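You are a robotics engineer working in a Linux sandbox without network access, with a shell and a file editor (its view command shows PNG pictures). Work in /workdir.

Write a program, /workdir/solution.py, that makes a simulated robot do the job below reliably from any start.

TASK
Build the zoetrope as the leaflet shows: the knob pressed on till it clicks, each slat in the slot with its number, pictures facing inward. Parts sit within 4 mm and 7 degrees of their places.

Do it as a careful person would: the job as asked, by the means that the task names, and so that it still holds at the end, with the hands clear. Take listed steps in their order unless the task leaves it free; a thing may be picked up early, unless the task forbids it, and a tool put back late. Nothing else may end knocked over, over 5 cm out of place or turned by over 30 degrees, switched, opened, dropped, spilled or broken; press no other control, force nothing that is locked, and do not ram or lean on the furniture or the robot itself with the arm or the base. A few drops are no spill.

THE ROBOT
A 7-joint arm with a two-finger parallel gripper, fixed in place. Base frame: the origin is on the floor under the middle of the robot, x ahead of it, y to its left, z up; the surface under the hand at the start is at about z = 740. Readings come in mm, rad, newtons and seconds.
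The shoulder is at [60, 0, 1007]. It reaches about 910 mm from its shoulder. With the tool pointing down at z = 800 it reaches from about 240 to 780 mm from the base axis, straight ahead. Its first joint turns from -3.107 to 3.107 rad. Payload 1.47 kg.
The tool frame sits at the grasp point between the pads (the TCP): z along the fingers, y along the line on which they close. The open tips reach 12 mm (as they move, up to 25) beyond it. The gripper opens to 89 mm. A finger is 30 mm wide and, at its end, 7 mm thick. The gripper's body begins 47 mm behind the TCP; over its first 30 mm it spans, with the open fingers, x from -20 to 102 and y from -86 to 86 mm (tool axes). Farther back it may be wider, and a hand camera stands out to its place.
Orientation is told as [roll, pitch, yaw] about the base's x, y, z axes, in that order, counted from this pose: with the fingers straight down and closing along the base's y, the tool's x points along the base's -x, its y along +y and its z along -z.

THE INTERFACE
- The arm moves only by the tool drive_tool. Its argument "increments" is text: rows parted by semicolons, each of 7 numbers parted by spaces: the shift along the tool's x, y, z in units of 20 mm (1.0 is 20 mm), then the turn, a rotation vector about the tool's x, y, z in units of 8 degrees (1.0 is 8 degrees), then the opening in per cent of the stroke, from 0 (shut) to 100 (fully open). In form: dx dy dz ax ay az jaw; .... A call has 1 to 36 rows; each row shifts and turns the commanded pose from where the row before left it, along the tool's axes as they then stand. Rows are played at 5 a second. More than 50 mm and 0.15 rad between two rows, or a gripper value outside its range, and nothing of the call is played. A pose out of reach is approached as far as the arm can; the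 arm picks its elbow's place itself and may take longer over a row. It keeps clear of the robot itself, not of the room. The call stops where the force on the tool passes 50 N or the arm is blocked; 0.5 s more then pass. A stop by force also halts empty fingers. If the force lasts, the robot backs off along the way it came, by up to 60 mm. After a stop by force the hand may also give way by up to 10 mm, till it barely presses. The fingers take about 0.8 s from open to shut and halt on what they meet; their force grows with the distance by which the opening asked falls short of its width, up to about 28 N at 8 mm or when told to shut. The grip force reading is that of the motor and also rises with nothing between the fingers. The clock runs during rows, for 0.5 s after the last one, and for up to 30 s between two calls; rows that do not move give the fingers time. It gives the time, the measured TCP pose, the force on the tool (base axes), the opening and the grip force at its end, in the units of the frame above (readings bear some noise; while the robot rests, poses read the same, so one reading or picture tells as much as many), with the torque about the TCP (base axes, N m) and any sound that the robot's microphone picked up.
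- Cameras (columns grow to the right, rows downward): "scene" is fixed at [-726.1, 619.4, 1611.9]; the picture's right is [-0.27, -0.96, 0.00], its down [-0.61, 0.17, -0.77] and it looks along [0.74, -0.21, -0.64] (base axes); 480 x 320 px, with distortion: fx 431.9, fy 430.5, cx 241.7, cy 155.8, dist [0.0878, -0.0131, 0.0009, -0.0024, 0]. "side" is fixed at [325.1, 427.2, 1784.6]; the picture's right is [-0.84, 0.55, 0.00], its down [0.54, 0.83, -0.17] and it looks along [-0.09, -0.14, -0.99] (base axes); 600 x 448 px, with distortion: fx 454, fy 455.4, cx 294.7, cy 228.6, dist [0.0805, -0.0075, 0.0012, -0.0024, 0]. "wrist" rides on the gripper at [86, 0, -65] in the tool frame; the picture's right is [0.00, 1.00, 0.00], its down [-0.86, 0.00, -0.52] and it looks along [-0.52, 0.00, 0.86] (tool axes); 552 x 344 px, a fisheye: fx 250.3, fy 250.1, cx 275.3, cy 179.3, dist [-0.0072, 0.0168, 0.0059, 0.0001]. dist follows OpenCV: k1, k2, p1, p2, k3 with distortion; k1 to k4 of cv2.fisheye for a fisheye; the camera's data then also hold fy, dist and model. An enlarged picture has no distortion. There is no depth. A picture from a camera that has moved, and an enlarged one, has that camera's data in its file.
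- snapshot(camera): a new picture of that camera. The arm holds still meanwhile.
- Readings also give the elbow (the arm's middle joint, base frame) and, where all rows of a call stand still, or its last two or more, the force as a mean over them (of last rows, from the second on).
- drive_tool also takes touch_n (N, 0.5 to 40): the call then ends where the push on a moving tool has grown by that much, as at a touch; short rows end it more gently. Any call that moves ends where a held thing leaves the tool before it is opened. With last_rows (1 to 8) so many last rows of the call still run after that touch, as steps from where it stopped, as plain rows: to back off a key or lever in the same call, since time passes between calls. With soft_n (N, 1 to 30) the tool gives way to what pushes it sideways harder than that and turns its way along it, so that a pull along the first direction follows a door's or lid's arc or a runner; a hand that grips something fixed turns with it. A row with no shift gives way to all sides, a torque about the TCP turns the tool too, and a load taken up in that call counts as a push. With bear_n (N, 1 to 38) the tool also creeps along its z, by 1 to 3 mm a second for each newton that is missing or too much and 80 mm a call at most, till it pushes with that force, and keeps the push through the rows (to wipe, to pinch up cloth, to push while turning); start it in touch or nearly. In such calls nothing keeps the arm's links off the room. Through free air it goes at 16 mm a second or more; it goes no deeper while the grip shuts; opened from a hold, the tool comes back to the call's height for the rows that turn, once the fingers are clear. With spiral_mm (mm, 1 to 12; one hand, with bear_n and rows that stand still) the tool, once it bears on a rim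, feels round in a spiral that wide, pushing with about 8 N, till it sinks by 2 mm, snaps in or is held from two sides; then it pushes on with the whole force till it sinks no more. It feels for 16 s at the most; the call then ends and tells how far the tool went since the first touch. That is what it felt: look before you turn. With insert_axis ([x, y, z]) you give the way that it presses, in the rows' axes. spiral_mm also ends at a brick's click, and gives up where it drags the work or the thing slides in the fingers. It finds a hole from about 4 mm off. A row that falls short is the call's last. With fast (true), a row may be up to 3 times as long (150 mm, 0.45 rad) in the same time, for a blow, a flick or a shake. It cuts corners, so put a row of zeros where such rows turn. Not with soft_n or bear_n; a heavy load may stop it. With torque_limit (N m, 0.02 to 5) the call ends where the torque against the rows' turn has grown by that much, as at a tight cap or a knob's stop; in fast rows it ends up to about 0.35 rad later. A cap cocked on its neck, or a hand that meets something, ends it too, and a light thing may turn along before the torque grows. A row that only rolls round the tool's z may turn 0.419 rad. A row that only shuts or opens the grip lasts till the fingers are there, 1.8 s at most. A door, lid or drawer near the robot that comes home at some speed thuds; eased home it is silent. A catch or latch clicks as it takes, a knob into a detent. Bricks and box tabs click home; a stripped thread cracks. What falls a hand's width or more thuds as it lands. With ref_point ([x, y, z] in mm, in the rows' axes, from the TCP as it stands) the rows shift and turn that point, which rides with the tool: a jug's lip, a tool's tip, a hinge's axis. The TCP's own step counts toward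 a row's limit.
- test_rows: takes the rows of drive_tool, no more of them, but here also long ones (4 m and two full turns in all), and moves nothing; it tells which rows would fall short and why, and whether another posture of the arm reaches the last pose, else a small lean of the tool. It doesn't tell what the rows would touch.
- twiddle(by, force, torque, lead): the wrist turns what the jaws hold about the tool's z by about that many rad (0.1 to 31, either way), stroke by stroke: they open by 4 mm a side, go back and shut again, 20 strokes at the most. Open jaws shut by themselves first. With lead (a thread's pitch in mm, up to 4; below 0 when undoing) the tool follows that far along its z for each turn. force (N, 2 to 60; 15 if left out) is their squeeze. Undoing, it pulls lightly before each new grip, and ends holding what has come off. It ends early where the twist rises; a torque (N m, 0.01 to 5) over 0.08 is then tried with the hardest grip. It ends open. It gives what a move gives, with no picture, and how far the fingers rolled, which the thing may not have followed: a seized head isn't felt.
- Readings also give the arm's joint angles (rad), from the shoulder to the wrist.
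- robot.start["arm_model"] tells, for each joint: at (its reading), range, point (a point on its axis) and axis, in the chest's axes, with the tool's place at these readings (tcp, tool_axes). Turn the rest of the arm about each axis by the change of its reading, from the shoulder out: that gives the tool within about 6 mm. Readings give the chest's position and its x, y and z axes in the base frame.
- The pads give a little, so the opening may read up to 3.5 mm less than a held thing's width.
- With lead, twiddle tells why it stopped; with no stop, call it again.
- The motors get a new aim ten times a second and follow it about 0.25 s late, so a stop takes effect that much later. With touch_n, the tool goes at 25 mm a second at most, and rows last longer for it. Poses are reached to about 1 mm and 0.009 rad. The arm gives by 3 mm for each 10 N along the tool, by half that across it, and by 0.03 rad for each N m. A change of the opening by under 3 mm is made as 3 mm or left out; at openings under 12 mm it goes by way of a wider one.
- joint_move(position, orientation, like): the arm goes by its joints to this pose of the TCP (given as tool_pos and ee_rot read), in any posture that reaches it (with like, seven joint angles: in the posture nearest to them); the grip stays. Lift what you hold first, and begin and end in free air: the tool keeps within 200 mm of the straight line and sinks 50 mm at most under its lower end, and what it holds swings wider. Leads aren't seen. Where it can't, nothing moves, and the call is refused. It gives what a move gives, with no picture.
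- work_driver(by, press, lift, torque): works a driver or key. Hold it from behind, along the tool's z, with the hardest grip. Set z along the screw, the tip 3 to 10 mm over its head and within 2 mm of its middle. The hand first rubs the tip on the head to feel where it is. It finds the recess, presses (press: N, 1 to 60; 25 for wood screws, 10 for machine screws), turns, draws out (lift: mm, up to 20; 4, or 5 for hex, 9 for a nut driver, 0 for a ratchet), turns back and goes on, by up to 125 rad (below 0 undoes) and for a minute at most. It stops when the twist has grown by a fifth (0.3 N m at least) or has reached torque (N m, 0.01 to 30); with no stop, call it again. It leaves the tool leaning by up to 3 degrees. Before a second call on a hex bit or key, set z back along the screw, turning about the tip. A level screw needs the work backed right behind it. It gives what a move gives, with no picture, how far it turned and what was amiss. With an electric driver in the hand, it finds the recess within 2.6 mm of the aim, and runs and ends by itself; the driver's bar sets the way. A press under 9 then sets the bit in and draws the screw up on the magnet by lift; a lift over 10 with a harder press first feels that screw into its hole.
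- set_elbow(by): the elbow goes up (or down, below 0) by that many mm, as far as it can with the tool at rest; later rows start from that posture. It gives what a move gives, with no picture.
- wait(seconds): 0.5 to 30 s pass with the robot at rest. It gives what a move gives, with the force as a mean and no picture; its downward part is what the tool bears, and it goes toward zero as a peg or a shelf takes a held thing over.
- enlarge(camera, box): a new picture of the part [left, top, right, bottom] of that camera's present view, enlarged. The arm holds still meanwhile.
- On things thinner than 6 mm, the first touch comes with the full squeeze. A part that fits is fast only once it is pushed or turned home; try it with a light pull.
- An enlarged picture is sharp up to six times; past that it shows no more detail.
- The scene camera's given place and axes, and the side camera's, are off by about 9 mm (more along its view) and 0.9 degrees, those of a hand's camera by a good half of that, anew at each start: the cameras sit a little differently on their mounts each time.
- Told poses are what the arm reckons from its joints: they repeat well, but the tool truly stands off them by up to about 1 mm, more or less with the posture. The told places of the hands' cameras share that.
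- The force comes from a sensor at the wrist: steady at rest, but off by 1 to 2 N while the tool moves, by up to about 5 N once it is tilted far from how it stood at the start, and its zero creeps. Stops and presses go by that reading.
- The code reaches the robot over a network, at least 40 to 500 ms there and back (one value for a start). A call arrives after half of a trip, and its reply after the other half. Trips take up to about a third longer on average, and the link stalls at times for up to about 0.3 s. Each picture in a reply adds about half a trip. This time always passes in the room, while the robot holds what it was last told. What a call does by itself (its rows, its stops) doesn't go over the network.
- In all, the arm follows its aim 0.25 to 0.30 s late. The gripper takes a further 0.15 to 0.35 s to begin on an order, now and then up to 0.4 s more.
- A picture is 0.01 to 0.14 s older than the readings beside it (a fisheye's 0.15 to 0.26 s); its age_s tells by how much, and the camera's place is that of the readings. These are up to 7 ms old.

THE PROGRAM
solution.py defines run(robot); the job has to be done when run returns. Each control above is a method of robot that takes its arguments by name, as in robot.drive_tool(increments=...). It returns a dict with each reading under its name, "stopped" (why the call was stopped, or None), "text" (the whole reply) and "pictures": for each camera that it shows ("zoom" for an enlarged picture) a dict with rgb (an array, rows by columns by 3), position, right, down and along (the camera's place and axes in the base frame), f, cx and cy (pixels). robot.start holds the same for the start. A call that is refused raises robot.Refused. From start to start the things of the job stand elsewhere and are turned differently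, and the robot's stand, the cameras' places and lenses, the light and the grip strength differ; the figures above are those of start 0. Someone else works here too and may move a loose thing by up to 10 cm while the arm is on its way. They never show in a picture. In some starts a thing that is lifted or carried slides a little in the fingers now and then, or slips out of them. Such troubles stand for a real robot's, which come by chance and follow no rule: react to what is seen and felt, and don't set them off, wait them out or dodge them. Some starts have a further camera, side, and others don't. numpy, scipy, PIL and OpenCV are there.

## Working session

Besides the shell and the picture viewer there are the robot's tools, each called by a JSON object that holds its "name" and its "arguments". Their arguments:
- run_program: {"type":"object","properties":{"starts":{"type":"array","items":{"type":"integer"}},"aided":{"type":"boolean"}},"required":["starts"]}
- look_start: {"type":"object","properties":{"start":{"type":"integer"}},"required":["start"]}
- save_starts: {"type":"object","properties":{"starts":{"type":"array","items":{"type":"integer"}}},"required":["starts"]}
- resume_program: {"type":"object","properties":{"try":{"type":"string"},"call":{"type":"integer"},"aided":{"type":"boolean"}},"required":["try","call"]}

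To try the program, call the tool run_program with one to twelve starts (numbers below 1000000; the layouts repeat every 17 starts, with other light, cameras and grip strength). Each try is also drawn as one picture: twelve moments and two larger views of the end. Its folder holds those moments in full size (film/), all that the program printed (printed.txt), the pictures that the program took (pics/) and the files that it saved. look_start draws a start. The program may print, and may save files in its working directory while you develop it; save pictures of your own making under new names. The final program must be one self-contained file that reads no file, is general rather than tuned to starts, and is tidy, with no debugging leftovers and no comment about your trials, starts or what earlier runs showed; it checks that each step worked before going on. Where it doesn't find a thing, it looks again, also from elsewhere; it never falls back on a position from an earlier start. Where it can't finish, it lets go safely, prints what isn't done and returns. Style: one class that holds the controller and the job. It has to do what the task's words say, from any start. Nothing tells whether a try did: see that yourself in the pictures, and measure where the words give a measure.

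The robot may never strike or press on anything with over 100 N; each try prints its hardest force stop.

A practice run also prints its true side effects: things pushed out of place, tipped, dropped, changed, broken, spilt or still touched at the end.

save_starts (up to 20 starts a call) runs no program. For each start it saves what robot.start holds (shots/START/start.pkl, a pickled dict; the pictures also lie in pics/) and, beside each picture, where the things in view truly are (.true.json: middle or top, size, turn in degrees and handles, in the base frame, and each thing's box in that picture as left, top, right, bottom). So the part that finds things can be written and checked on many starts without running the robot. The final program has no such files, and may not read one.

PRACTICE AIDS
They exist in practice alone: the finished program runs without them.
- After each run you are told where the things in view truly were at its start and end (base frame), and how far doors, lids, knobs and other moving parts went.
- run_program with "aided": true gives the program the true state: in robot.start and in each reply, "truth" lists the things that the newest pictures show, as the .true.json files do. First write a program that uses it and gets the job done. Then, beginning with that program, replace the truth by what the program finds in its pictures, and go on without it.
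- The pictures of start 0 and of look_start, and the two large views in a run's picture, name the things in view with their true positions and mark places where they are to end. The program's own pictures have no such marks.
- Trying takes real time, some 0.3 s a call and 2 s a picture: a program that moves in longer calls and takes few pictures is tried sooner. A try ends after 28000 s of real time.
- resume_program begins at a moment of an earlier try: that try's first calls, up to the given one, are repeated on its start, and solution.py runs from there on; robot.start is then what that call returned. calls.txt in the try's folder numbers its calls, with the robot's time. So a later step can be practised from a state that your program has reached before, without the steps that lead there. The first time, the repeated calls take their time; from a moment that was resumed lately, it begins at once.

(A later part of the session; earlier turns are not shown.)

```bash
cd /workdir; sed -n 1,450p src/d_job.py
```

```text
    def note(self, *words):
        pass

    # Finding the kit

    def survey(self, outward):
        stations = [carry(self.mat, [0, along, 0]) for along in (-285, -95, 95, 285)]
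        if np.linalg.norm(stations[0] - self.tool[:3, 3]) > np.linalg.norm(stations[-1] - self.tool[:3, 3]):
            stations.reverse()
        return [self.look_from(station + outward * self.mat[:3, 0] + 380 * UP, station, 215) for station in stations]

    def find(self, names):
        """Looks the table over for these things, from other places while any is missing."""
        for name in names:
            self.things.pop(name, None)
        for outward in (-55, 55, -140):
            views = self.survey(outward)
            if len(names) > len(STACK):
                self.mat, self.mat_half = find_mat(views, self.things['base'][2, 3])
            missing = [name for name in names if name not in self.things]
            if 'turntable' in missing:
                self.find_turntable(views)
            if 'turntable' not in self.things:
                continue
            if any(name in SLATS for name in missing):
                self.find_slats(views, [name for name in SLATS if name in missing])
            if any(name in SMALL_PARTS for name in missing):
                self.find_parts(views, [name for name in SMALL_PARTS if name in missing])
            if all(name in self.things for name in names):
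                return
        raise Unfinished(f'not found: {[name for name in names if name not in self.things]}')

    def find_turntable(self, views):
        table = rough_turntable(views, self.mat, self.mat_half)
        if table is not None:
            self.things['turntable'] = table
            if not self.measure_loose_turntable():
                del self.things['turntable']

    def measure_loose_turntable(self):
        """Measures the turntable on the mat from above, and learns its numbers."""
        centre = self.things['turntable'][:3, 3]
        view = self.look_from(centre + 240 * UP, centre, 118)
        table = rough_turntable([view], self.mat, self.mat_half)
        if table is None:
            return False
        for _ in range(2):
            table = turn_to_numbers(view, table)
            score, table = settle('turntable', table, [view], [5, 5, .01, .001, .001, .05], (span(6), span(6), [0]))
        self.note('turntable', table[:3, 3], bearing_of(table[:3, 0]) / DEGREE - 90, score)
        self.things['turntable'] = table
        if score < .6 or not within(view, project(view, carry(table, np.vstack(pieces_of('turntable'))))).all():
            return False
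        self.band, self.glyphs = number_band(view, table), table_glyphs(view, table)
        return True

    def above_holders(self, points, _view):
        return points[:, 2] > self.mat[2, 3] + 15

    def find_slats(self, views, names):
        """Looks at the face of every unknown slat and reads its number."""
        under = self.relief(8, without=SMALL_PARTS)
        places = [frame for score, frame in scan_slats(views, self.mat, self.mat_half)
                  if score > .2 and under(frame[None, :3, 3])[0] < self.mat[2, 3] + 5][:len(names) + 5]
        likely, spare = places[:len(names)], places[len(names):]
        self.things.update({f'unread {index}': frame for index, frame in enumerate(likely)})
        found = []
        while len(found) < len(names) and likely + spare:
            likely.sort(key=lambda frame: distance(frame, self.tool))
            frame = (likely or spare).pop(0)
            target = carry(frame, 14 * UP)
            view = self.look_from(target - 125 * frame[:3, 1] + 165 * UP, target, 56)
            score, frame = settle('slat', frame, [view], [2, 2, .01, .003, .003, .02],
                                  (span(26, 1.3), span(10, .8), [0]), self.above_holders)
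            likeness = [(slat_glyph(view, frame) * self.glyphs[SLATS.index(name)]).sum() for name in names]
            self.note('slat face', names[np.argmax(likeness)], frame[:3, 3], score, np.sort(likeness)[-2:])
            if score > .5 and max(likeness) > .7 and all(distance(frame, other) > 30 for other, _ in found):
                found.append((frame, likeness))
        self.things = {name: frame for name, frame in self.things.items() if not name.startswith('unread')}
        if found:
            for row, column in zip(*linear_sum_assignment([likeness for _, likeness in found], maximize=True)):
                self.things[names[column]] = found[row][0]
                self.things[HOLDERS[SLATS.index(names[column])]] = raised(found[row][0], (HOLDER[2] - SLAT[2]) / 2)

    def find_parts(self, views, names):
        """Gives each of the small parts the place that fits it best."""
        under, places = self.relief(5), []
        areas = [(raised(self.mat, 5), self.mat_half + [35, 90])]
        if len(names) == 1:
            axis = carry(self.things['base'], SPINDLE_TOP * UP)
            areas.append((pose([*axis[:2], self.floors(axis)[0] + 7]), np.full(2, SLOT_RADIUS)))
        sightings = [(strength, place, view) for view, area in product(views, areas) for strength, place in standing_out(view, *area)]
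        for _, place, view in sorted(sightings, key=lambda sighting: -sighting[0]):
            if self.in_sight(place, view.frame[:3, 3], under) and all(np.linalg.norm(place - other) > 7 for other in places):
                places.append(place)
        finds = []
        for place, name in product(places[:24 + 24 * (len(names) == 1)], names):
            seen = [view for view in showing(views, place) if self.in_sight(place, view.frame[:3, 3], under)]
            if seen:
                score, frame = search_part(name, place, seen, self.floors(place)[::2])
                colours = [colour_fits(name, colour) for colour in colour_of(name, frame, seen)]
                finds.append((score * (.2 + .8 * np.mean(colours or [0])), name, frame))
        spots, table = [], {}
        for score, name, frame in sorted(finds, key=lambda find: -find[0]):
            if score > .3:
                near = [index for index, spot in enumerate(spots) if np.hypot(*(spot - frame[:3, 3])[:2]) < 14]
                if not near:
                    spots.append(frame[:3, 3])
                table.setdefault((near[0] if near else len(spots) - 1, name), (score, frame))
        scores = np.array([[table.get((spot, name), [0])[0] for name in names] for spot in range(len(spots))])
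        for spot, column in zip(*linear_sum_assignment(scores.reshape(-1, len(names)), maximize=True)):
            if scores[spot, column]:
                self.things[names[column]] = table[spot, names[column]][1]
                self.note('part', names[column], scores[spot, column], self.things[names[column]][:3, 3], tilt_of(self.things[names[column]]) / DEGREE, len(places))

    def evidence(self, view):
        """Per pixel: up to 1 where something colourless shows that is no known thing, below 0 where none can lie."""
        tool = view.told @ inverse(self.told_camera)
        hand = hand_points(self.opening)
        fingers = [carry(tool, hand[(hand[:, 2] > -50) & (side * hand[:, 1] > 0)]) for side in (-1, 1)]
        holders = [carry(self.things[name], corners_of(HOLDER)) for name in HOLDERS if name in self.things]
        margin = np.ones((int(5 * pixels_per_mm(view, self.mat[:3, 3])) | 1,) * 2)
        white = cv2.morphologyEx(np.uint8(view.rgb.min(2) > 150), cv2.MORPH_OPEN, margin) > 0
        known = cv2.dilate(np.uint8(silhouette(view, self.bodies([*HOLDERS, 'turntable']) + fingers)), margin) > 0
        known |= (cv2.dilate(np.uint8(silhouette(view, self.bodies(HOLDERS))), margin) > 0) & ~white
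        rows, columns = view.rgb.shape[:2]
        ground = on_level(view, grid(np.arange(rows), np.arange(columns))[:, ::-1], self.mat[2, 3])
        beyond = (np.abs(carry(inverse(self.mat), ground)[:, :2]) - self.mat_half).reshape(rows, columns, 2)
        weight = .8 * (beyond < 5).all(2) + .2 * (beyond < [40, 120]).all(2)
        plain = is_plain(view.rgb)
        new = weight * cv2.morphologyEx(np.uint8(plain & ~known), cv2.MORPH_OPEN, np.ones((3, 3)))
        hiding = (known | silhouette(view, holders)) & ~is_green(view.rgb)
        return new - 1.5 * (~plain & ~hiding)

    # Taking hold

    def measure_loose(self, name, views):
        """Measures a loose round thing in close pictures. Tells whether it is still there."""
        frame = self.things[name]
        if name == 'turntable':
            score, frame = settle(name, frame, views, [2, 2, .3, .003, .003, .02], (span(5), span(5), [0]))
        else:
            floor = frame[2, 3] - depth_of(name, frame[:3, :3])
            levels = self.floors(frame[:3, 3]) if len(views) == 1 else floor + span(3, 1.5)
            score, frame = search_part(name, frame[:3, 3], views, levels, 8 if len(views) == 1 else 4.8)
            if not any(colour_fits(name, colour) for colour in colour_of(name, frame, views)):
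                score = 0
            if name != 'knob' and frame[2, 2] < 0:
                frame = turned(frame, [np.pi, 0, 0])
            upright = pose([*frame[:2, 3], self.floors(frame[:3, 3])[0] + depth_of(name, np.eye(3))])
            if tilt_of(frame) < 20 * DEGREE and distance(upright, frame) < 6:
                level_score, upright = settle(name, upright, views, [2, 2, .03, 1e-4, 1e-4, 1e-4], (span(3), span(3), [0]))
                if level_score > score - .06 > 0:
                    score, frame = level_score, upright
        last = support(name, frame, views[-1:])[0]
        self.note('loose', name, len(views), frame[:3, 3], tilt_of(frame) / DEGREE, score, last)
        if min(score, last) < .42:
            return False
        self.things[name] = frame
        return True

    def seat_of(self, name):
        """The height of a stacked thing's origin."""
        heights = [depth_of(other, np.eye(3)) + depth_of(other, FINGERS_DOWN) for other in STACK[:STACK.index(name)]]
        return self.things['base'][2, 3] + BOSS_TOP + sum(heights) + depth_of(name, np.eye(3))

    def on_spindle(self, name, yaw, height=None):
        return pose([*self.things['base'][:2, 3], self.seat_of(name) if height is None else height], turn(yaw * UP))

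    def front(self):
        """The direction of the drum's side that lies toward both the slats' holders and the robot."""
        field = np.mean([self.things[holder][:3, 3] for holder in HOLDERS], 0)
        toward_field, toward_robot = unit(([field, SHOULDER] - self.things['base'][:3, 3])[:, :2])
        return bearing_of(toward_field + .6 * toward_robot)

    def plan_placing(self, name, hold, under=None):
        """The best yaw for a held part on the spindle, with its cost; None if there is none."""
        tip = self.things['base'][2, 3] + SPINDLE_TOP + depth_of(name, np.eye(3))
        options = []
        for yaw in np.arange(24) * np.pi / 12:
            low, high = (self.on_spindle(name, yaw, height) @ inverse(hold) for height in (None, tip + HOVER))
            if reachable(low, 5) and reachable(high, 5):
                cost = .15 * abs(to_polar(high)[5] - to_polar(self.tool)[5]) + .1 * abs(to_polar(high)[5])
                if name == 'turntable':
                    cost += 2 * abs(wrap(yaw - self.front() - 30 * DEGREE))
                if under:
                    cost += max(-self.clearance(raised(low, 15), hand_points(width_of(name) + GAP), under), 0) / 5
                options.append((cost, yaw))
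        return min(options, default=None)

    def plan_grasp(self, name):
        """The best pose in which to shut the fingers on a round thing."""
        frame, width = self.things[name], width_of(name)
        _, bottom, top = ROUND[name][0][-1]
        under, wide = self.relief(3, without=[name]), self.relief(10, without=SMALL_PARTS + [name])
        points = hand_points(width + GAP, width)
        sides = [frame] if name in ('knob', 'turntable') else [frame, turned(frame, [np.pi, 0, 0])]
        line = np.outer(np.linspace(max(bottom, -top), top, 9), UP)
        now, options = to_polar(self.tool), []
        headings = np.arange(0, 360, 30 if name == 'turntable' else 10) * DEGREE
        for side, heading, lean in product(sides, headings, np.r_[-72:0:8, 0:33:4] * DEGREE):
            rise = bearing_of(side[2, :2]) if tilt_of(side) > DEGREE and name != 'turntable' else 0
            aimed = side @ tool_pose((0, 0, 0), rise + heading, lean)
            if aimed[2, 2] > -np.cos(52 * DEGREE):
                continue
            deepest = aimed @ pose([np.clip(22 * aimed[2, 0], -8, 8), 0, top + 5 - fingertips(width)])
            tool = self.back_off(deepest, points, under, top + 6.5)
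            if tool is not None and reachable(tool, 3) and reachable(raised(tool, 40), 3):
                touch = carry(inverse(tool) @ side, line)
                covered = np.mean((abs(touch[:, 0]) < 14) & (touch[:, 2] < fingertips(width) - .5))
                crowded = self.clearance(raised(tool, 12), hand_points(width + GAP + 8), under) < 4
                hidden = not self.in_sight(frame[:3, 3], carry(raised(tool, 40), self.told_camera[:3, 3]), wide)
                cost = (4 * (1 - covered) + abs(lean) + 4 * max(LEAST_LEAN - lean, 0) + 3 * (lean < LEAST_LEAN)
                        + .5 * (np.pi - tilt_of(tool)) + abs(tool[2, 1]) + crowded + .4 * hidden
                        + .25 * abs(to_polar(tool)[5] - now[5]) + .05 * abs(to_polar(tool)[5]))
                options.append((cost, tool, side, lean))
        best = None
        for cost, tool, side, lean in sorted(options, key=lambda option: option[0])[:40]:
            placing = self.plan_placing(name, inverse(tool) @ side) if lean >= LEAST_LEAN else (0, None)
            if placing and (best is None or cost + placing[0] < best[0]):
                best = cost + placing[0], tool, side, lean
        if best is None:
            raise Unfinished(f'no way to take the {name}')
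        self.note('grasp', name, best[0], 'lean', best[3] / DEGREE, to_polar(best[1])[[0, 2]], to_polar(best[1])[3:] / DEGREE)
        return best[1], best[2]

    def take(self, name, tool, frame, feel=0.):
        """Comes down on a thing from above, shuts the fingers and lifts it. It may feel for the ground on the way."""
        opening, way = self.opening, pad_way(tool)
        self.drive([withdrawn(tool, self.tool[2, 3] - tool[2, 3])], rest=1)
        down = self.descend(tool[2, 3] + 2 * feel, 4, 5, slack=2.5, way=way)
        if down and (not feel or self.descend(tool[2, 3] - feel, 1, 3, slack=2 * feel + 1, way=way)):
            self.set_opening(0)
            hold = between_pads(inverse(reading_pose(self.reading)) @ frame, name)
            self.note('shut', name, self.reading['opening'], self.reading['finger_force'], self.reading['wrist_force'])
            if -4.5 < self.reading['opening'] - width_of(name, hold) < 2.5:
                self.held, self.hold = name, hold
                self.drive([withdrawn(self.tool, LIFT)], pace=12, rest=1)
                return True
            self.set_opening(opening)
        self.drive([withdrawn(self.tool, 40)])
        return False

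    def approach(self, name):
        """Measures a round thing from above and again from the hand's place over it. Gives the grasp, if it is there."""
        centre, self.opening = self.things[name][:3, 3], width_of(name) + GAP
        if apart(self.things[name], self.things['base']) < 3:
            tool, frame = self.plan_grasp(name)
            self.travel(withdrawn(tool, 40))
            return tool, frame
        views = [] if name == 'turntable' else [self.look_from(centre + 175 * UP, centre, 45)]
        if not (self.measure_loose(name, views) if views else self.measure_loose_turntable()):
            return None
        tool, frame = self.plan_grasp(name)
        for _ in range(3):
            self.travel(withdrawn(tool, 40))
            view = self.look(frame[:3, 3], 105 if name == 'turntable' else 45)
            if not self.in_sight(frame[:3, 3], view.frame[:3, 3], self.relief(8, without=SMALL_PARTS + [name])):
                return tool, frame
            views.append(view)
            if not self.measure_loose(name, views):
                return None
            tool, frame = self.plan_grasp(name)
            step = inverse(self.tool) @ withdrawn(tool, 40)
            if np.linalg.norm(step[:3, 3]) < 15 and np.linalg.norm(turn_vector(step[:3, :3])) < .3:
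                return tool, frame
        self.travel(withdrawn(tool, 40))
        return tool, frame

    def pick_round(self, name):
        for _ in range(5):
            self.mind_posture()
            grasp = self.approach(name)
            if grasp is None:
                self.find([name])
            elif self.take(name, *grasp):
                return
        raise Unfinished(f'the {name} could not be taken')

    def let_go(self, opening, rise):
        if self.held:
            self.things[self.held] = self.tool @ self.hold
        self.held = None
        self.set_opening(opening)
        self.drive([raised(self.tool, rise)], pace=20, rest=3)

    # The stack

    def measure_hold(self, view):
        """Measures how a round thing sits in the fingers."""
        name, tool = self.held, reading_pose(self.reading)
        yaw = bearing_of(self.hold[1, :2]) - np.pi / 2
        square = pose(rotation=turn((round(yaw * 6 / np.pi) * np.pi / 6 if name == 'turntable' else yaw) * UP))
        frame = tool @ self.hold @ square
        spin = .01 if name == 'turntable' else 1e-4

        def off_pads(points, _view):
            return np.abs(np.abs(carry(inverse(frame), points)[:, 1]) - width_of(name) / 2) > 1.5

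        score, found = settle(name, frame, [view], [1, 1, 1, .001, .001, spin], ([0], span(2, .5), span(1)), off_pads)
        first = score
        for slip in np.array([0, -8, 8, -18, 18]) * DEGREE:
            other = settle(name, turned(frame, [0, slip, 0]), [view], [1, 1, 1, .002, .1, spin],
                           (span(6), span(1.5, .75), span(9)), off_pads)
            if other[0] > score + .04:
                score, found = other
        hold = inverse(tool) @ found @ inverse(square)
        self.note('hold', name, first, score, (hold[:3, 3] - self.hold[:3, 3]), turn_vector(hold[:3, :3] @ self.hold[:3, :3].T) / DEGREE)
        if score > .5:
            self.hold = hold

    def measure_spindle(self, view):
        base = self.things['base']
        score, found = settle('base', base, [view], [1, 1, .001, 1e-5, 1e-5, 1e-5], (span(1, .5), span(1, .5), [0]),
                              lambda points, _: points[:, 2] > base[2, 3] + SPINDLE_TOP - 12)
        self.note('spindle', score, found[:3, 3] - base[:3, 3])
        if score > .5 and distance(found, base) < 1.5:
            self.things['base'] = found

    def twist_down(self, height):
        """Works a part that binds down the spindle, turning it to and fro."""
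        axis = self.things['base']
        for touch in (12, 18, 26, 34):
            drops = np.arange(self.tool[2, 3] - height, 0, -2)[::-1]
            twists = np.resize([0, 5, 0, -5], len(drops))[::-1] * DEGREE
            frames = [turned(raised(axis, -drop), twist * UP) @ inverse(axis) @ self.tool for drop, twist in zip(drops, twists)]
            finished = self.drive(frames, touch_n=touch)
            self.note('twist', touch, self.tool[2, 3] - height)
            if finished or self.tool[2, 3] < height + 3:
                return

    def thread(self, name):
        """Puts the held part on the spindle and lets it go."""
        foot = depth_of(name, np.eye(3))
        tip = self.things['base'][2, 3] + SPINDLE_TOP + foot
        _, yaw = self.plan_placing(name, self.hold, self.relief(3, without=['base']))

        def at(height):
            return self.on_spindle(name, yaw, height) @ inverse(self.hold)

        def threaded():
            return self.tool[2, 3] < at(tip - 4)[2, 3]

        for _ in range(4):
            self.travel(at(tip + HOVER))
            if name == 'turntable':
                view = self.look(carry(self.tool, [35, 0, 30]), 75)
            else:
                view = self.look(self.on_spindle(name, yaw, tip + HOVER / 2 - 2)[:3, 3], 46)
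                self.measure_spindle(view)
            self.measure_hold(view)
            self.drive([at(tip + HOVER), at(tip + 10)], pace=20, rest=3)
            self.descend(at(tip - 7)[2, 3], 1.5, 6)
            if not threaded():
                self.drive(rest=3, bear_n=10, spiral_mm=4, insert_axis=(-self.tool[2, :3]).tolist())
                self.tool = reading_pose(self.reading)
                self.note('spiral', self.tool[2, 3] - at(tip)[2, 3], self.reading['text'].split('\n')[-1])
            if threaded():
                break
            self.drive([raised(self.tool, at(tip + HOVER)[2, 3] - self.tool[2, 3])], pace=10)
        else:
            raise Unfinished(f'the {name} does not go onto the spindle')
        lowest, points = at(self.seat_of(name)), hand_points(width_of(name) + 6, width_of(name))
        lowest = raised(lowest, max(2.5 - self.clearance(lowest, points, self.relief(2)), 0) + .5)
        if self.tool[2, 3] > lowest[2, 3] and not self.descend(lowest[2, 3], 3, 10, slack=3):
            self.twist_down(lowest[2, 3])
        self.note('down', name, self.tool[2, 3] - lowest[2, 3], (self.tool @ self.hold)[2, 3] - self.seat_of(name), self.reading['wrist_force'])
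        self.let_go(width_of(name) + 6, tip - foot + 45 - self.tool[2, 3])

    def press_knob(self):
        """Presses the knob with the shut fingertips till it clicks."""
        top = carry(self.things['knob'], depth_of('knob', FINGERS_DOWN) * UP)
        outward = bearing_of(top - SHOULDER)
        options = [tool_pose(top, outward, lean * DEGREE) @ pose([15 * (lean > 0), 0, -fingertips(0)]) for lean in range(0, 40, 5)]
        tool = next(tool for tool in options if reachable(raised(tool, 30), 3))
        self.opening = 0
        for _ in range(3):
            self.travel(raised(tool, 30))
            zero = np.array(self.reading['wrist_force'])
            self.descend(tool[2, 3] - 10, 3, 4)
            heard = ''
            for force in (15, 23, 31, 38, 38, 44):
                push = np.array(self.reading['wrist_force']) - zero
                eased = pose(np.clip(.13 * push, -2, 2) * [1, 1, 0]) @ self.tool
                if force > 38:
                    self.drive([raised(eased, -.3 * (force - push[2]))], pace=1, rest=4)
                else:
                    self.drive([eased], rest=6, bear_n=force, insert_axis=(-self.tool[2, :3]).tolist())
                self.note('press', force, reading_pose(self.reading)[:3, 3] - tool[:3, 3], self.reading['wrist_force'], self.reading['stopped'])
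                heard += self.reading['text']
                clicked = 'snap' in heard or 'click' in heard
                if clicked:
                    break
            self.drive([raised(self.tool, 35)], pace=10, rest=3)
            self.tool = reading_pose(self.reading)
            if clicked:
                return
        raise Unfinished('the knob does not click')

    def height_on_spindle(self, name):
        """How far over its seat a part sits on the spindle; None if it is not there."""
        seat, tip = self.on_spindle(name, 0), self.things['base'][2, 3] + SPINDLE_TOP
        if name == 'turntable':
            view = self.look(seat[:3, 3], 115)
            seat = turn_to_numbers(view, seat, self.band)
        else:
            view = self.look(np.r_[seat[:2, 3], (seat[2, 3] + 2 * tip) / 3], 52)
        spread = [.2, .2, 2, .005, .005, .02 if name == 'turntable' else 1e-4]
        score, frame = settle(name, seat, [view], spread, (span(1), span(1), span(1.5, .75)))
        for height in np.arange(12, tip - seat[2, 3] + 15, 20):
            above = settle(name, raised(seat, height), [view], spread, ([0], [0], span(10, .7)))
            if above[0] > score + .1:
                score, frame = above
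        self.note('seated', name, score, frame[:3, 3] - seat[:3, 3], tilt_of(frame) / DEGREE)
        if score < .45:
            return None
        self.things[name] = frame
        return frame[2, 3] - seat[2, 3]

    def lean_of_hold(self):
        """The tool's lean at which the held part stands upright."""
        return np.arctan2(self.hold[0, 2], -self.hold[2, 2])

    def free_spots(self, room):
        """Spots of the mat with that much room round them, well away from the spindle, the nearest first."""
        spots = carry(self.mat, grid(*(span(size - 50, 15) for size in self.mat_half), [0]))
        spots = [spot for spot in spots[self.relief(room)(spots) < self.mat[2, 3] + 1]
                 if np.linalg.norm(spot - self.things['base'][:3, 3]) > ELBOW_ROOM + 20
                 and 330 < np.hypot(*(spot - SHOULDER)[:2]) < 640]
        return sorted(spots, key=lambda spot: np.linalg.norm(spot - self.tool[:3, 3]))

    def set_down(self, name):
        """Sets the held part upright on a free spot of the mat."""
        under, points = self.relief(3), hand_points(width_of(name) + 8, width_of(name))
        leans = set(np.maximum(self.lean_of_hold(), np.array([-30, -26, -22, -18]) * DEGREE))
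        options = []
        for spot in self.free_spots(48)[:16]:
            for heading, lean in product(np.arange(24) * np.pi / 12, leans):
                tool = tool_pose(spot, heading, lean) @ pose(-self.hold[:3, 3])
                rest = depth_of(name, (tool @ self.hold)[:3, :3]) + .5
                fall = max(1.5 - self.clearance(raised(tool, rest), points, under), 0)
                tool = raised(tool, rest + fall)
                if reachable(tool, 5) and reachable(raised(tool, 40), 5):
                    cost = fall / 20 + tilt_of(tool @ self.hold) + .05 * abs(to_polar(tool)[5] - to_polar(self.tool)[5])
                    options.append((cost, fall, tool))
        if not options:
            raise Unfinished(f'no free spot to stand the {name} on')
        _, fall, tool = min(options, key=lambda option: option[0])
        self.note('set down', name, fall, tilt_of(tool @ self.hold) / DEGREE, tool[:3, 3])
```

```bash
cd /workdir; sed -n 451,930p src/d_job.py
```

```text
        self.travel(raised(tool, 30))
        self.descend(tool[2, 3], 2.5, 4)
        self.let_go(width_of(name) + 8, 40)

    def make_room(self):
        """Moves the parts away that the turntable would hang over."""
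        for name in STACK[STACK.index('turntable') + 1:]:
            for _ in range(3):
                if apart(self.things[name], self.things['base']) < ELBOW_ROOM - 8:
                    try:
                        self.pick_round(name)
                        self.set_down(name)
                    except Dropped:
                        self.find([name])

    def stack(self, name):
        """Gets a part onto the spindle, standing it upright first where it has to."""
        for _ in range(6):
            if name == 'turntable':
                self.make_room()
            try:
                self.pick_round(name)
                if self.lean_of_hold() < LEAST_LEAN - DEGREE:
                    self.set_down(name)
                    continue
                self.thread(name)
            except Dropped:
                self.note('DROPPED', name, self.tool[:3, 3])
                del self.things[name]
                self.opening = width_of(name) + 6
                tip = carry(self.things['base'], SPINDLE_TOP * UP)
                self.look_from(tip + 100 * UP - 80 * level(bearing_of(tip - SHOULDER)), tip - 40 * UP, 60)
            height = self.height_on_spindle(name)
            if height is None:
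                self.find([name])
            elif height < 12:
                return
        raise Unfinished(f'the {name} is not on the spindle')

    # The slats

    def slot(self, name, spin=0.):
        """A slat's pose in its slot, if the drum were turned by that much."""
        yaw = bearing_of(self.things['turntable'][:3, 0]) + spin
        return self.on_spindle('turntable', yaw) @ slot_frame(SLATS.index(name) + 1)

    def plan_slat(self, name, spin=0.):
        """A grip, and how far to tip the slat where it stands, so that it and its slot are in reach; else None."""
        frame, slot, options = self.things[name], self.slot(name, spin), []
        tips = [0] + [tip for tip in span(12, 3) * DEGREE if tip and abs(frame[2, 1] + tip) < 6.1 * DEGREE]
        for side, lean, tip in product((0, np.pi), np.arange(0, 25, 6) * DEGREE, tips):
            grip = slat_grip(side, lean)
            start, end = leaned(frame, tip) @ grip, slot @ grip
            if all(reachable(tool, 4) for tool in (withdrawn(start, SLAT_RISE), start, end, raised(end, SLAT_HOVER))):
                swing = abs(to_polar(start)[5] - to_polar(end)[5]) + abs(to_polar(start)[5] - to_polar(self.tool)[5])
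                tight = not reachable(withdrawn(start, SLAT_RISE), 10)
                options.append((10 * lean + 40 * abs(tip) + .2 * swing + 2.5 * tight, (grip, tip)))
        return min(options, key=lambda option: option[0], default=(0, None))[1]

    def measure_turntable(self, view):
        """Measures the turntable on the spindle by the slots that no slat hides."""
        table = turn_to_numbers(view, self.on_spindle('turntable', 0), self.band)
        slats = [table @ slot_frame(SLATS.index(name) + 1) for name in self.done if name in SLATS]
        hidden = np.zeros(view.rgb.shape[:2], np.uint8)
        for slat in slats + ([self.tool @ self.hold] if self.held else []):
            corners = project(view, carry(slat, grid(span(21, 42), span(3, 6), span(40, 66) + 14)))
            cv2.fillConvexPoly(hidden, cv2.convexHull(np.rint(corners).astype(np.int32)), 1)

        def shown(points, _view):
            columns, rows = np.clip(np.rint(project(view, points)), 0, np.array(hidden.shape[::-1]) - 1).astype(int).T
            return (hidden[rows, columns] == 0) & (np.hypot(*(points - table[:3, 3])[:, :2].T) > 30)

        score, table = settle('turntable', table, [view], [1, 1, .01, 1e-4, 1e-4, .01], (span(2), span(2), [0]), shown)
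        self.note('table', score, table[:3, 3] - self.things['turntable'][:3, 3], wrap(bearing_of(table[:3, 0]) - bearing_of(self.things['turntable'][:3, 0])) / DEGREE)
        if score > .3:
            self.things['turntable'] = table
            self.things['base'][:2, 3] = table[:2, 3]
            self.things.update({name: self.slot(name) for name in SLATS if name in self.done})
        return score > .3

    def look_at_drum(self):
        centre = self.things['turntable'][:3, 3]
        view = self.look_from(centre + 270 * UP, centre + 30 * UP, 112)
        self.measure_turntable(view)
        return view

    def off_front(self, name, spin=0.):
        return abs(wrap(bearing_of(self.slot(name, spin)[:3, 1]) - self.front()))

    def bring_slot_round(self, name):
        """Turns the drum by a seated slat till this slot, with the next ones, lies at its front."""
        waiting = [name] + [other for other in SLAT_ORDER if other not in self.done and other != name][:2]

        def merit(angle):
            offsets = [self.off_front(other, angle) for other in waiting]
            count = ([offset < 40 * DEGREE for offset in offsets] + [False]).index(False)
            return count - max(offsets[:count], default=0)

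        for _ in range(4):
            if self.off_front(name) < 50 * DEGREE and self.plan_slat(name):
                return
            spins = sorted(span(180, 5) * DEGREE, key=merit, reverse=True)
            wanted = next((spin for spin in spins[:24] if self.plan_slat(name, spin)), 0)
            if not wanted:
                return
            arcs = []
            for handle, side, total in product(SLATS, (0, np.pi), (wanted, wanted - np.sign(wanted) * 2 * np.pi)):
                if handle not in self.done or abs(total) > 220 * DEGREE:
                    continue
                arc, count = [], int(abs(total) / (5 * DEGREE)) + 2
                for angle in np.linspace(0, total, count):
                    tool = self.slot(handle, angle) @ slat_grip(side, 0)
                    if not reachable(raised(tool, 45), 4):
                        break
                    arc.append(tool)
                if len(arc) > 1:
                    swing = abs(to_polar(arc[0])[5] - to_polar(self.tool)[5])
                    arcs.append((count - len(arc) + count / 20 + swing / 5, arc))
            if not arcs:
                break
            arc = min(arcs, key=lambda option: option[0])[1]
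            self.note('turn', wanted / DEGREE, len(arc) * 5)
            self.mind_posture()
            self.opening = 2 * SLAT_OPENING
            self.travel(raised(arc[0], 45))
            if self.descend(arc[0][2, 3], 5, 4):
                self.set_opening(0)
                self.drive(arc[1:], rest=3)
                self.note('turned', self.reading['wrist_force'], self.reading['stopped'])
                self.things['turntable'] = self.tool @ inverse(arc[0]) @ self.things['turntable']
            self.let_go(SLAT_OPENING, 45)
            self.look_at_drum()

    def stands_in(self, name, seat):
        """Looks at a slot from the side that a slat's picture would face. Measures the slat if it stands there."""
        target = carry(seat, 8 * UP)
        view = self.look_from(target - 125 * seat[:3, 1] + 170 * UP, target, 58)

        def above_slot(points, _view):
            return points[:, 2] > seat[2, 3] - 26

        _, frame = settle_standing(seat, view, (span(6, .75), span(1, .5), np.arange(-2, 12, .7)), above_slot)
        frame = fit('slat', frame, [view], [1, .05, .3, .003, .05, .01], (1, .7, .5), above_slot)
        score = support('slat', frame, [view], keep=above_slot)[0]
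        likeness = (slat_glyph(view, frame) * self.glyphs[SLATS.index(name)]).sum()
        self.note('stands', name, score, likeness, (inverse(seat) @ frame)[:3, 3], turn_vector((inverse(seat) @ frame)[:3, :3]) / DEGREE)
        if min(score, likeness) > .5:
            self.things[name] = frame
        return min(score, likeness) > .5

    def free_seats(self, name):
        """The poses in which a slat can stand in a holder that no other slat is in, facing either way."""
        others = [self.things[other] for other in SLATS if other != name and other in self.things]
        return [turned(raised(self.things[holder], (SLAT[2] - HOLDER[2]) / 2), facing * UP)
                for holder, facing in product(HOLDERS, (0, np.pi))
                if all(apart(self.things[holder], other) > 35 for other in others)]

    def look_round(self, target, height, radius):
        """Pictures of a place from four sides, the side of the drum left out."""
        base = self.things['base'][:3, 3]
        open_side = bearing_of(target - base if np.linalg.norm(target - base) < 190 else SHOULDER - target)
        return [self.look_from(target + height * (UP + .5 * level(open_side + angle * DEGREE)), target, radius)
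                for angle in (-120, -40, 40, 120)]

    def measure_fallen(self, name, views):
        """Finds a slat in any pose in these pictures. Tells how well it fits."""
        self.things.pop(name, None)
        evidence, fits = [self.evidence(view) for view in views], []
        for seed in range(9):
            cover, rough = search_slat(views, evidence, self.mat[2, 3], seed)
            if cover < .1:
                break
            frame = fit('slat', turn_right_way(rough, views), views, [3, 3, 3, .1, .1, .1], (3, 2, 1.5, 1))
            frame = fit('slat', turn_right_way(frame, views), views, [2, 2, 2, .05, .05, .05], (1.5, 1, .7, .5))
            fits.append((support('slat', frame, showing(views, frame[:3, 3]))[0], frame))
            if seed % 3 == 2:
                if best_of(fits)[0] > .4:
                    break
                for view, signs in zip(views, evidence):
                    signs[silhouette(view, [carry(rough, corners_of(SLAT + 16))]) & (signs > 0)] = 0
        if not fits:
            return 0
        score, frame = best_of(fits)
        corners = carry(frame, corners_of(SLAT * [1, 0, 1]))
        floor = self.floors(frame[:3, 3])[0] + SLAT[1] / 2
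        if np.abs(corners[:, 2] - floor).max() < 3:
            frame = pose([*frame[:2, 3], floor], turn(np.cross(frame[:3, 1], np.sign(frame[2, 1]) * UP)) @ frame[:3, :3])
        self.things[name] = frame
        self.note('fallen', name, cover, [round(float(f[0]), 2) for f in fits], self.things[name][:3, 3], tilt_of(self.things[name]) / DEGREE, self.things[name][2, :2])
        return score

    def find_slat(self, name):
        """Looks for a slat in the slots near the place where it was last, then round that place, then all over."""
        last = self.things[name]
        for seat in [self.slot(name)] + self.free_seats(name):
            if apart(seat, last) < 45 and seat[:3, 1] @ last[:3, 1] > .5 and self.stands_in(name, seat):
                return
        del self.things[name]
        place = np.r_[last[:2, 3], self.mat[2, 3]]
        for outward in (None, -55, 55):
            if self.measure_fallen(name, self.survey(outward) if outward else self.look_round(place, 290, 150)) > .15:
                if self.measure_fallen(name, self.look_round(self.things[name][:3, 3], 190, 70)) > .4:
                    return
        self.things[name] = last
        raise Unfinished(f'{name} is not in sight')

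    def way_out(self, frame):
        """The level shift that takes a slat out from under the turntable."""
        table = self.things['turntable']
        points = carry(frame, pieces_of('slat')[0]) - table[:3, 3]
        nearest = np.hypot(*points[points[:, 2] < FLOOR - 5, :2].T).min(initial=np.inf)
        return pose(max(106 - nearest, 0) * level(bearing_of(frame[:3, 3] - table[:3, 3])))

    def edge_grips(self, frame, under):
        """The tool's poses in which it can take a fallen slat by its long edges, each after its cost."""
        points = hand_points(SLAT[0] + GAP, SLAT[0])
        tips = points[:, 2] > fingertips(SLAT[0]) - 12
        line, way_out, grips = np.outer(span(SLAT[2] / 2, .5), UP), self.way_out(frame), []
        for side, slant, height, offset in product((-1, 1), span(170, 10) * DEGREE, (30, 12, -12, -30), (-10, 0, 10)):
            tool = frame @ edge_grip(side, slant, height, offset)
            if tool[2, 2] > -np.cos(MOST_SLANT) or not (reachable(tool, 4) and reachable(raised(tool, 50), 4)):
                continue
            placed = carry(tool, points)
            tool = raised(tool, max((under(placed) - placed[:, 2] + 4 * ~tips).max(), 0))
            x, _, z = carry(inverse(tool) @ frame, line).T
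            contact = np.sum((abs(x) < 15) & (abs(z - fingertips(SLAT[0]) + 9) < 9)) / 2
            if contact > 2.2 and z.min() > -35 and self.clearance(raised(way_out @ tool, LIFT), points, under) > 4:
                grips.append((3 / contact + (np.pi - tilt_of(tool)) ** 2 + abs(height) / 100, tool))
        return grips

    def plan_move(self, frame, grips, goals, under, fall):
        """The best grip and goal for moving a fallen slat, letting it go no higher than that; None if there is none."""
        options = []
        for (cost, tool), goal in product(grips, goals):
            end = goal @ inverse(frame) @ tool
            if end[2, 2] < -np.cos(MOST_SLANT):
                options.append((cost + (np.pi - tilt_of(end)) ** 2 + distance(tool, end) / 600, tool, end))
        for _, tool, end in sorted(options, key=lambda option: option[0]):
            if reachable(end, 5) and reachable(raised(end, 60), 5):
                lack = max((1 if fall else 6) - self.clearance(end, hand_points(SLAT[0] + GAP, SLAT[0]), under), 0)
                if lack <= fall:
                    return tool, raised(end, lack) @ inverse(tool) @ frame
        return None

    def stand(self, name, seat):
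        """Stands the slat that is held by its edges in a holder."""
        holder = raised(seat, (HOLDER[2] - SLAT[2]) / 2)
        self.travel(raised(seat @ inverse(self.hold), 32))
        view, tool = self.look(carry(seat, 4 * UP), 62), reading_pose(self.reading)
        hold = self.hold
        score, frame = best_of([settle('slat', turned(tool @ hold, [droop, 0, 0]), [view], [.5, 1.5, 1.5, .05, .003, .003],
                                       (span(1), span(6), span(6))) for droop in span(12, 6) * DEGREE])
        self.note('edge hold', score, (inverse(tool @ hold) @ frame)[:3, 3], turn_vector((inverse(tool @ hold) @ frame)[:3, :3]) / DEGREE)
        if score > .5:
            self.hold = inverse(tool) @ frame
        score, found = settle('holder', holder, [view], [1, 1, .001, 1e-4, 1e-4, .005], (span(1.5, .5), span(1.5, .5), [0]))
        self.note('holder', score, (inverse(holder) @ found)[:3, 3])
        if score > .5 and distance(found, holder) < 3:
            seat = found @ inverse(holder) @ seat
        for miss in sorted(grid(span(1.5, 1.5), span(3, 1.5), [0]), key=lambda miss: np.hypot(1.5 * miss[0], miss[1])):
            end = seat @ pose(miss) @ inverse(self.hold)
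            self.drive([raised(self.tool, end[2, 3] + 21 - self.tool[2, 3]), raised(end, 21)], pace=10, rest=3)
            if self.descend(end[2, 3] + 1, 1.2, 4, slack=5, tries=2):
                break
        self.note('stood', miss, self.tool[2, 3] - end[2, 3])

    def drag(self, name, under):
        """Draws a lying slat with the shut fingertips to where there is room beside its edges."""
        frame, snug = self.things[name], self.relief(0, without=[name])
        skin, shut = carry(frame, pieces_of('slat')[0]), hand_points(0)
        grip = tool_pose(np.r_[frame[:2, 3], self.mat[2, 3]], bearing_of(frame[:3, 2])) @ pose(-fingertips(SLAT[0]) * UP)
        touches = [tool_pose(carry(frame, height * UP) + SLAT[1] / 2 * UP, bearing_of(frame[:3, 2]) + heading) @ pose(-fingertips(0) * UP)
                   for height in (0, 14, -14, 28, -28) for heading in np.arange(12) * np.pi / 6]
        touches = [tool for tool in touches if self.clearance(tool, shut, under) > 0]

        def fouling(move):
            points = carry(move, skin)
            return np.sum(snug(points) > self.mat[2, 3] + 1)

        for x, y, spin in sorted(grid(span(80, 8), span(80, 8), span(90, 15) * DEGREE), key=lambda move: np.hypot(*move[:2]) + 30 * abs(move[2])):
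            path = [pose(frame[:3, 3] + [share * x, share * y, 0], turn(share * spin * UP)) @ pose(-frame[:3, 3])
                    for share in np.linspace(0, 1, 7)]
            if (self.clearance(path[-1] @ grip, hand_points(SLAT[0] + 2 * GAP), under) < -2 or fouling(path[-1])
                    or max(map(fouling, path)) > fouling(path[0]) + 2 or np.hypot(x, y) + 30 * abs(spin) < 10):
                continue
            for tool in touches:
                leads = distance(path[-1] @ tool, tool) + 1 > max(60 * abs(spin), np.hypot(x, y) + 20 * abs(spin))
                if leads and all(reachable(raised(move @ tool, 20), 10) and self.clearance(move @ tool, shut, under) > 0 for move in path):
                    self.note('drag', name, x, y, spin / DEGREE)
                    self.opening = 0
                    self.travel(raised(tool, 25))
                    self.descend(tool[2, 3] - 5, 1.5, 3)
                    self.drive([move @ self.tool for move in path[1:]], pace=3, bear_n=5)
                    self.drive([raised(self.tool, 50)], pace=20, rest=3)
                    self.tool = reading_pose(self.reading)
                    self.things[name] = path[-1] @ frame
                    return
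        raise Unfinished(f'{name} lies where the fingers cannot take it')

    def plan_laying(self, frame, grips, seats, under):
        """A grip and a place in the open for a fallen slat, from which it can be stood up; None if there is none."""
        for fall, spot, side, face in product((5, 22), self.free_spots(55)[::5], (0, np.pi), (-np.pi / 2, np.pi / 2)):
            flat = turned(pose(spot + SLAT[1] / 2 * UP, turn((bearing_of(spot - SHOULDER) + side) * UP)), [face, 0, 0])
            plan = self.plan_move(frame, grips, [flat], under, fall)
            if plan and self.plan_move(flat, self.edge_grips(flat, under), seats, under, 0):
                return plan
        return None

    def rescue(self, name):
        """Stands a fallen slat in a holder or, where the arm can't yet, gets it out into the open."""
        frame, seats, under = self.things[name], self.free_seats(name), self.relief(3, without=[name])
        grips = self.edge_grips(frame, under)
        standing = self.plan_move(frame, grips, seats, under, 0)
        plan = standing or self.plan_laying(frame, grips, seats, under)
        if not plan:
            self.drag(name, under)
            return
        tool, goal = plan
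        self.note('rescue', name, len(grips), standing is not None, to_polar(tool)[3:] / DEGREE, to_polar(goal @ inverse(frame) @ tool)[3:] / DEGREE, goal[:3, 3])
        self.mind_posture()
        self.opening = SLAT[0] + GAP
        self.travel(withdrawn(tool, 50))
        if self.take(name, tool, frame, feel=2.5):
            self.drive([self.way_out(frame) @ self.tool], pace=10, rest=0)
            if standing:
                self.stand(name, goal)
            else:
                self.travel(raised(goal @ inverse(self.hold), 30))
                self.descend(self.tool[2, 3] - 30, 2, 3)
            self.let_go(SLAT[0] + GAP, 60)

    def pick_slat(self, name):
        """Takes a standing slat by its upper end. Tells whether it has it."""
        plan = self.plan_slat(name)
        if not plan:
            raise Unfinished(f'{name} and its slot are not both in reach')
        (grip, tip), frame = plan, self.things[name]
        self.mind_posture()
        self.opening = SLAT_OPENING + 6 + 2 * SLAT[2] * abs(tip)
        self.travel(withdrawn(leaned(frame, tip) @ grip, SLAT_RISE))
        view = self.look(carry(frame, 18 * UP), 48)
        score, found = settle_standing(frame, view, (span(1.5, .5), span(.5, .5), [0]), lambda points, _: points[:, 2] > frame[2, 3] - 25)
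        self.note('slat', name, score, carry(inverse(frame) @ found, 40 * UP)[:2])
        if score > .35:
            frame = self.things[name] = found
        return self.take(name, leaned(frame, tip) @ grip, frame)

    def insert(self, name):
        """Puts the held slat into its slot and lets it go. Tells whether it surely went to the bottom."""
        taken = self.hold
        for along in (0, 0, 2, -2, 4, -4):
            self.travel(raised(self.slot(name) @ pose([0, SLAT_ASIDE, 0]) @ inverse(self.hold), SLAT_HOVER))
            tool = reading_pose(self.reading)
            view = self.look(carry(tool @ taken, [np.sign(taken[0, 0]) * SLAT[0] / 2, 0, 6]), 38)
            self.hold = inverse(tool) @ settle_hanging(tool @ taken, view)
            self.note('hold', name, (inverse(taken) @ self.hold)[:3, 3], np.sign(taken[0, 0]))
            self.measure_turntable(self.look(self.things['turntable'][:3, 3], 118))
            seated = self.slot(name) @ pose([along, 0, 0]) @ inverse(self.hold)
            self.travel(raised(seated, SLAT_HOVER))
            self.drive([raised(seated, SLAT_HOVER - 8)], rest=0)
            self.descend(seated[2, 3] + 16, 5, 5)
            self.descend(seated[2, 3] - 3, 1.1, 4, slack=4.5, tries=3)
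            height = reading_pose(self.reading)[2, 3]
            self.note('in', name, height - seated[2, 3], height - (self.slot(name) @ inverse(taken))[2, 3])
            if height < seated[2, 3] + 7.5:
                sure = height < (self.slot(name) @ inverse(taken))[2, 3] + 2
                self.let_go(SLAT_OPENING, SLAT_RISE)
                return sure and self.shows_in_slot(name, self.look(carry(self.slot(name), 18 * UP), 48))
            self.drive([raised(self.tool, seated[2, 3] + SLAT_HOVER - self.tool[2, 3])], pace=10)
        raise Unfinished(f'{name} does not go into its slot')

    def shows_in_slot(self, name, view):
        """Whether a picture from above shows a slat standing in this slot."""
        slot = self.slot(name)
        score, frame = settle_standing(slot, view, (span(3, .75), span(1, .5), span(2)), lambda points, _: points[:, 2] > slot[2, 3] - 22)
        self.note('shows', name, score)
        return score > .33

    def is_home(self, name):
        """Whether a slat, as last measured, stands at the bottom of its slot."""
        step = inverse(self.slot(name)) @ self.things[name]
        return np.hypot(*step[:2, 3]) < 9 and step[2, 3] < 2 and step[1, 1] > .98 and step[0, 0] > .998

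    def is_standing(self, name):
        """Whether a slat, as last measured, stands in a holder or in the drum."""
        frame = self.things[name]
        return tilt_of(frame) < 12 * DEGREE and (apart(frame, self.things['base']) < SLOT_EDGES[-1]
                                                 or any(apart(frame, self.things[holder]) < 9 for holder in HOLDERS))

    def place_slat(self, name):
        for _ in range(10):
            try:
                if self.is_standing(name):
                    self.bring_slot_round(name)
                    if self.pick_slat(name) and self.insert(name):
                        break
                else:
                    self.rescue(name)
            except Dropped:
                self.note('DROPPED', name, self.tool[:3, 3])
                self.opening = SLAT_OPENING
            if apart(self.things[name], self.things['base']) < 170:
                self.look_at_drum()
            self.find_slat(name)
            if self.is_home(name):
                break
        else:
            raise Unfinished(f'{name} is not in its slot')
        self.things[name] = self.slot(name)
        self.done.append(name)

    def inspect(self):
        """Looks the drum over, and takes a slat off the list of done things if it isn't in its slot after all."""
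        view = self.look_at_drum()
        for name in [name for name in self.done if name in SLATS and not self.shows_in_slot(name, view)]:
            self.done.remove(name)
            self.find_slat(name)
            if self.is_home(name):
                self.done.append(name)

    def put_down(self):
        """Empties the hand: a slat goes into a holder, another thing onto the mat, or else down where it is."""
        name = self.held
        if not name:
            return
        with suppress(Unfinished, Dropped):
            if name in ROUND:
                self.set_down(name)
                return
            ends = [(seat, seat @ inverse(self.hold)) for seat in self.free_seats(name)]
            seats = [seat for seat, end in ends if end[2, 2] < -np.cos(MOST_SLANT) and reachable(raised(end, 32), 5)]
            if seats:
                self.stand(name, min(seats, key=lambda seat: distance(seat, self.tool)))
        with suppress(Dropped):
            if self.held:
                self.descend(self.mat[2, 3], 3, 3)
        self.let_go(width_of(name, self.hold) + GAP, 60)

    # The job

    def build(self):
        self.find_mat_roughly()
        self.take_posture()
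        if not (self.calibrate() or self.calibrate()):
            raise Unfinished('the base could not be measured')
        self.find(STACK + SLATS)
        for name in STACK:
            self.stack(name)
            if name == 'knob':
                self.press_knob()
            self.done.append(name)
        self.look_at_drum()
        for _ in range(3):
            for name in [name for name in SLAT_ORDER if name not in self.done]:
                try:
                    self.place_slat(name)
                except Unfinished as problem:
                    print(f'Left for later: {problem}')
                    self.note('POSTPONED', problem)
                    self.put_down()
            self.inspect()
            if len(self.done) == len(STACK + SLATS):
                return

    def work(self):
        """Does the job, and leaves the hand empty and clear of it however far it got."""
        try:
            self.build()
        except (Unfinished, self.robot.Refused) as problem:
            print(f'Stopped: {problem}')
            self.note('STOPPED', problem)
        if self.mat is not None:
            with suppress(self.robot.Refused):
                self.put_down()
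                self.drive([raised(self.tool, max(self.mat[2, 3] + 220 - self.tool[2, 3], 0))])
        missing = [name for name in STACK + SLAT_ORDER if name not in self.done]
        print(f'Not done: {", ".join(missing)}' if missing else 'The zoetrope is built.')
```

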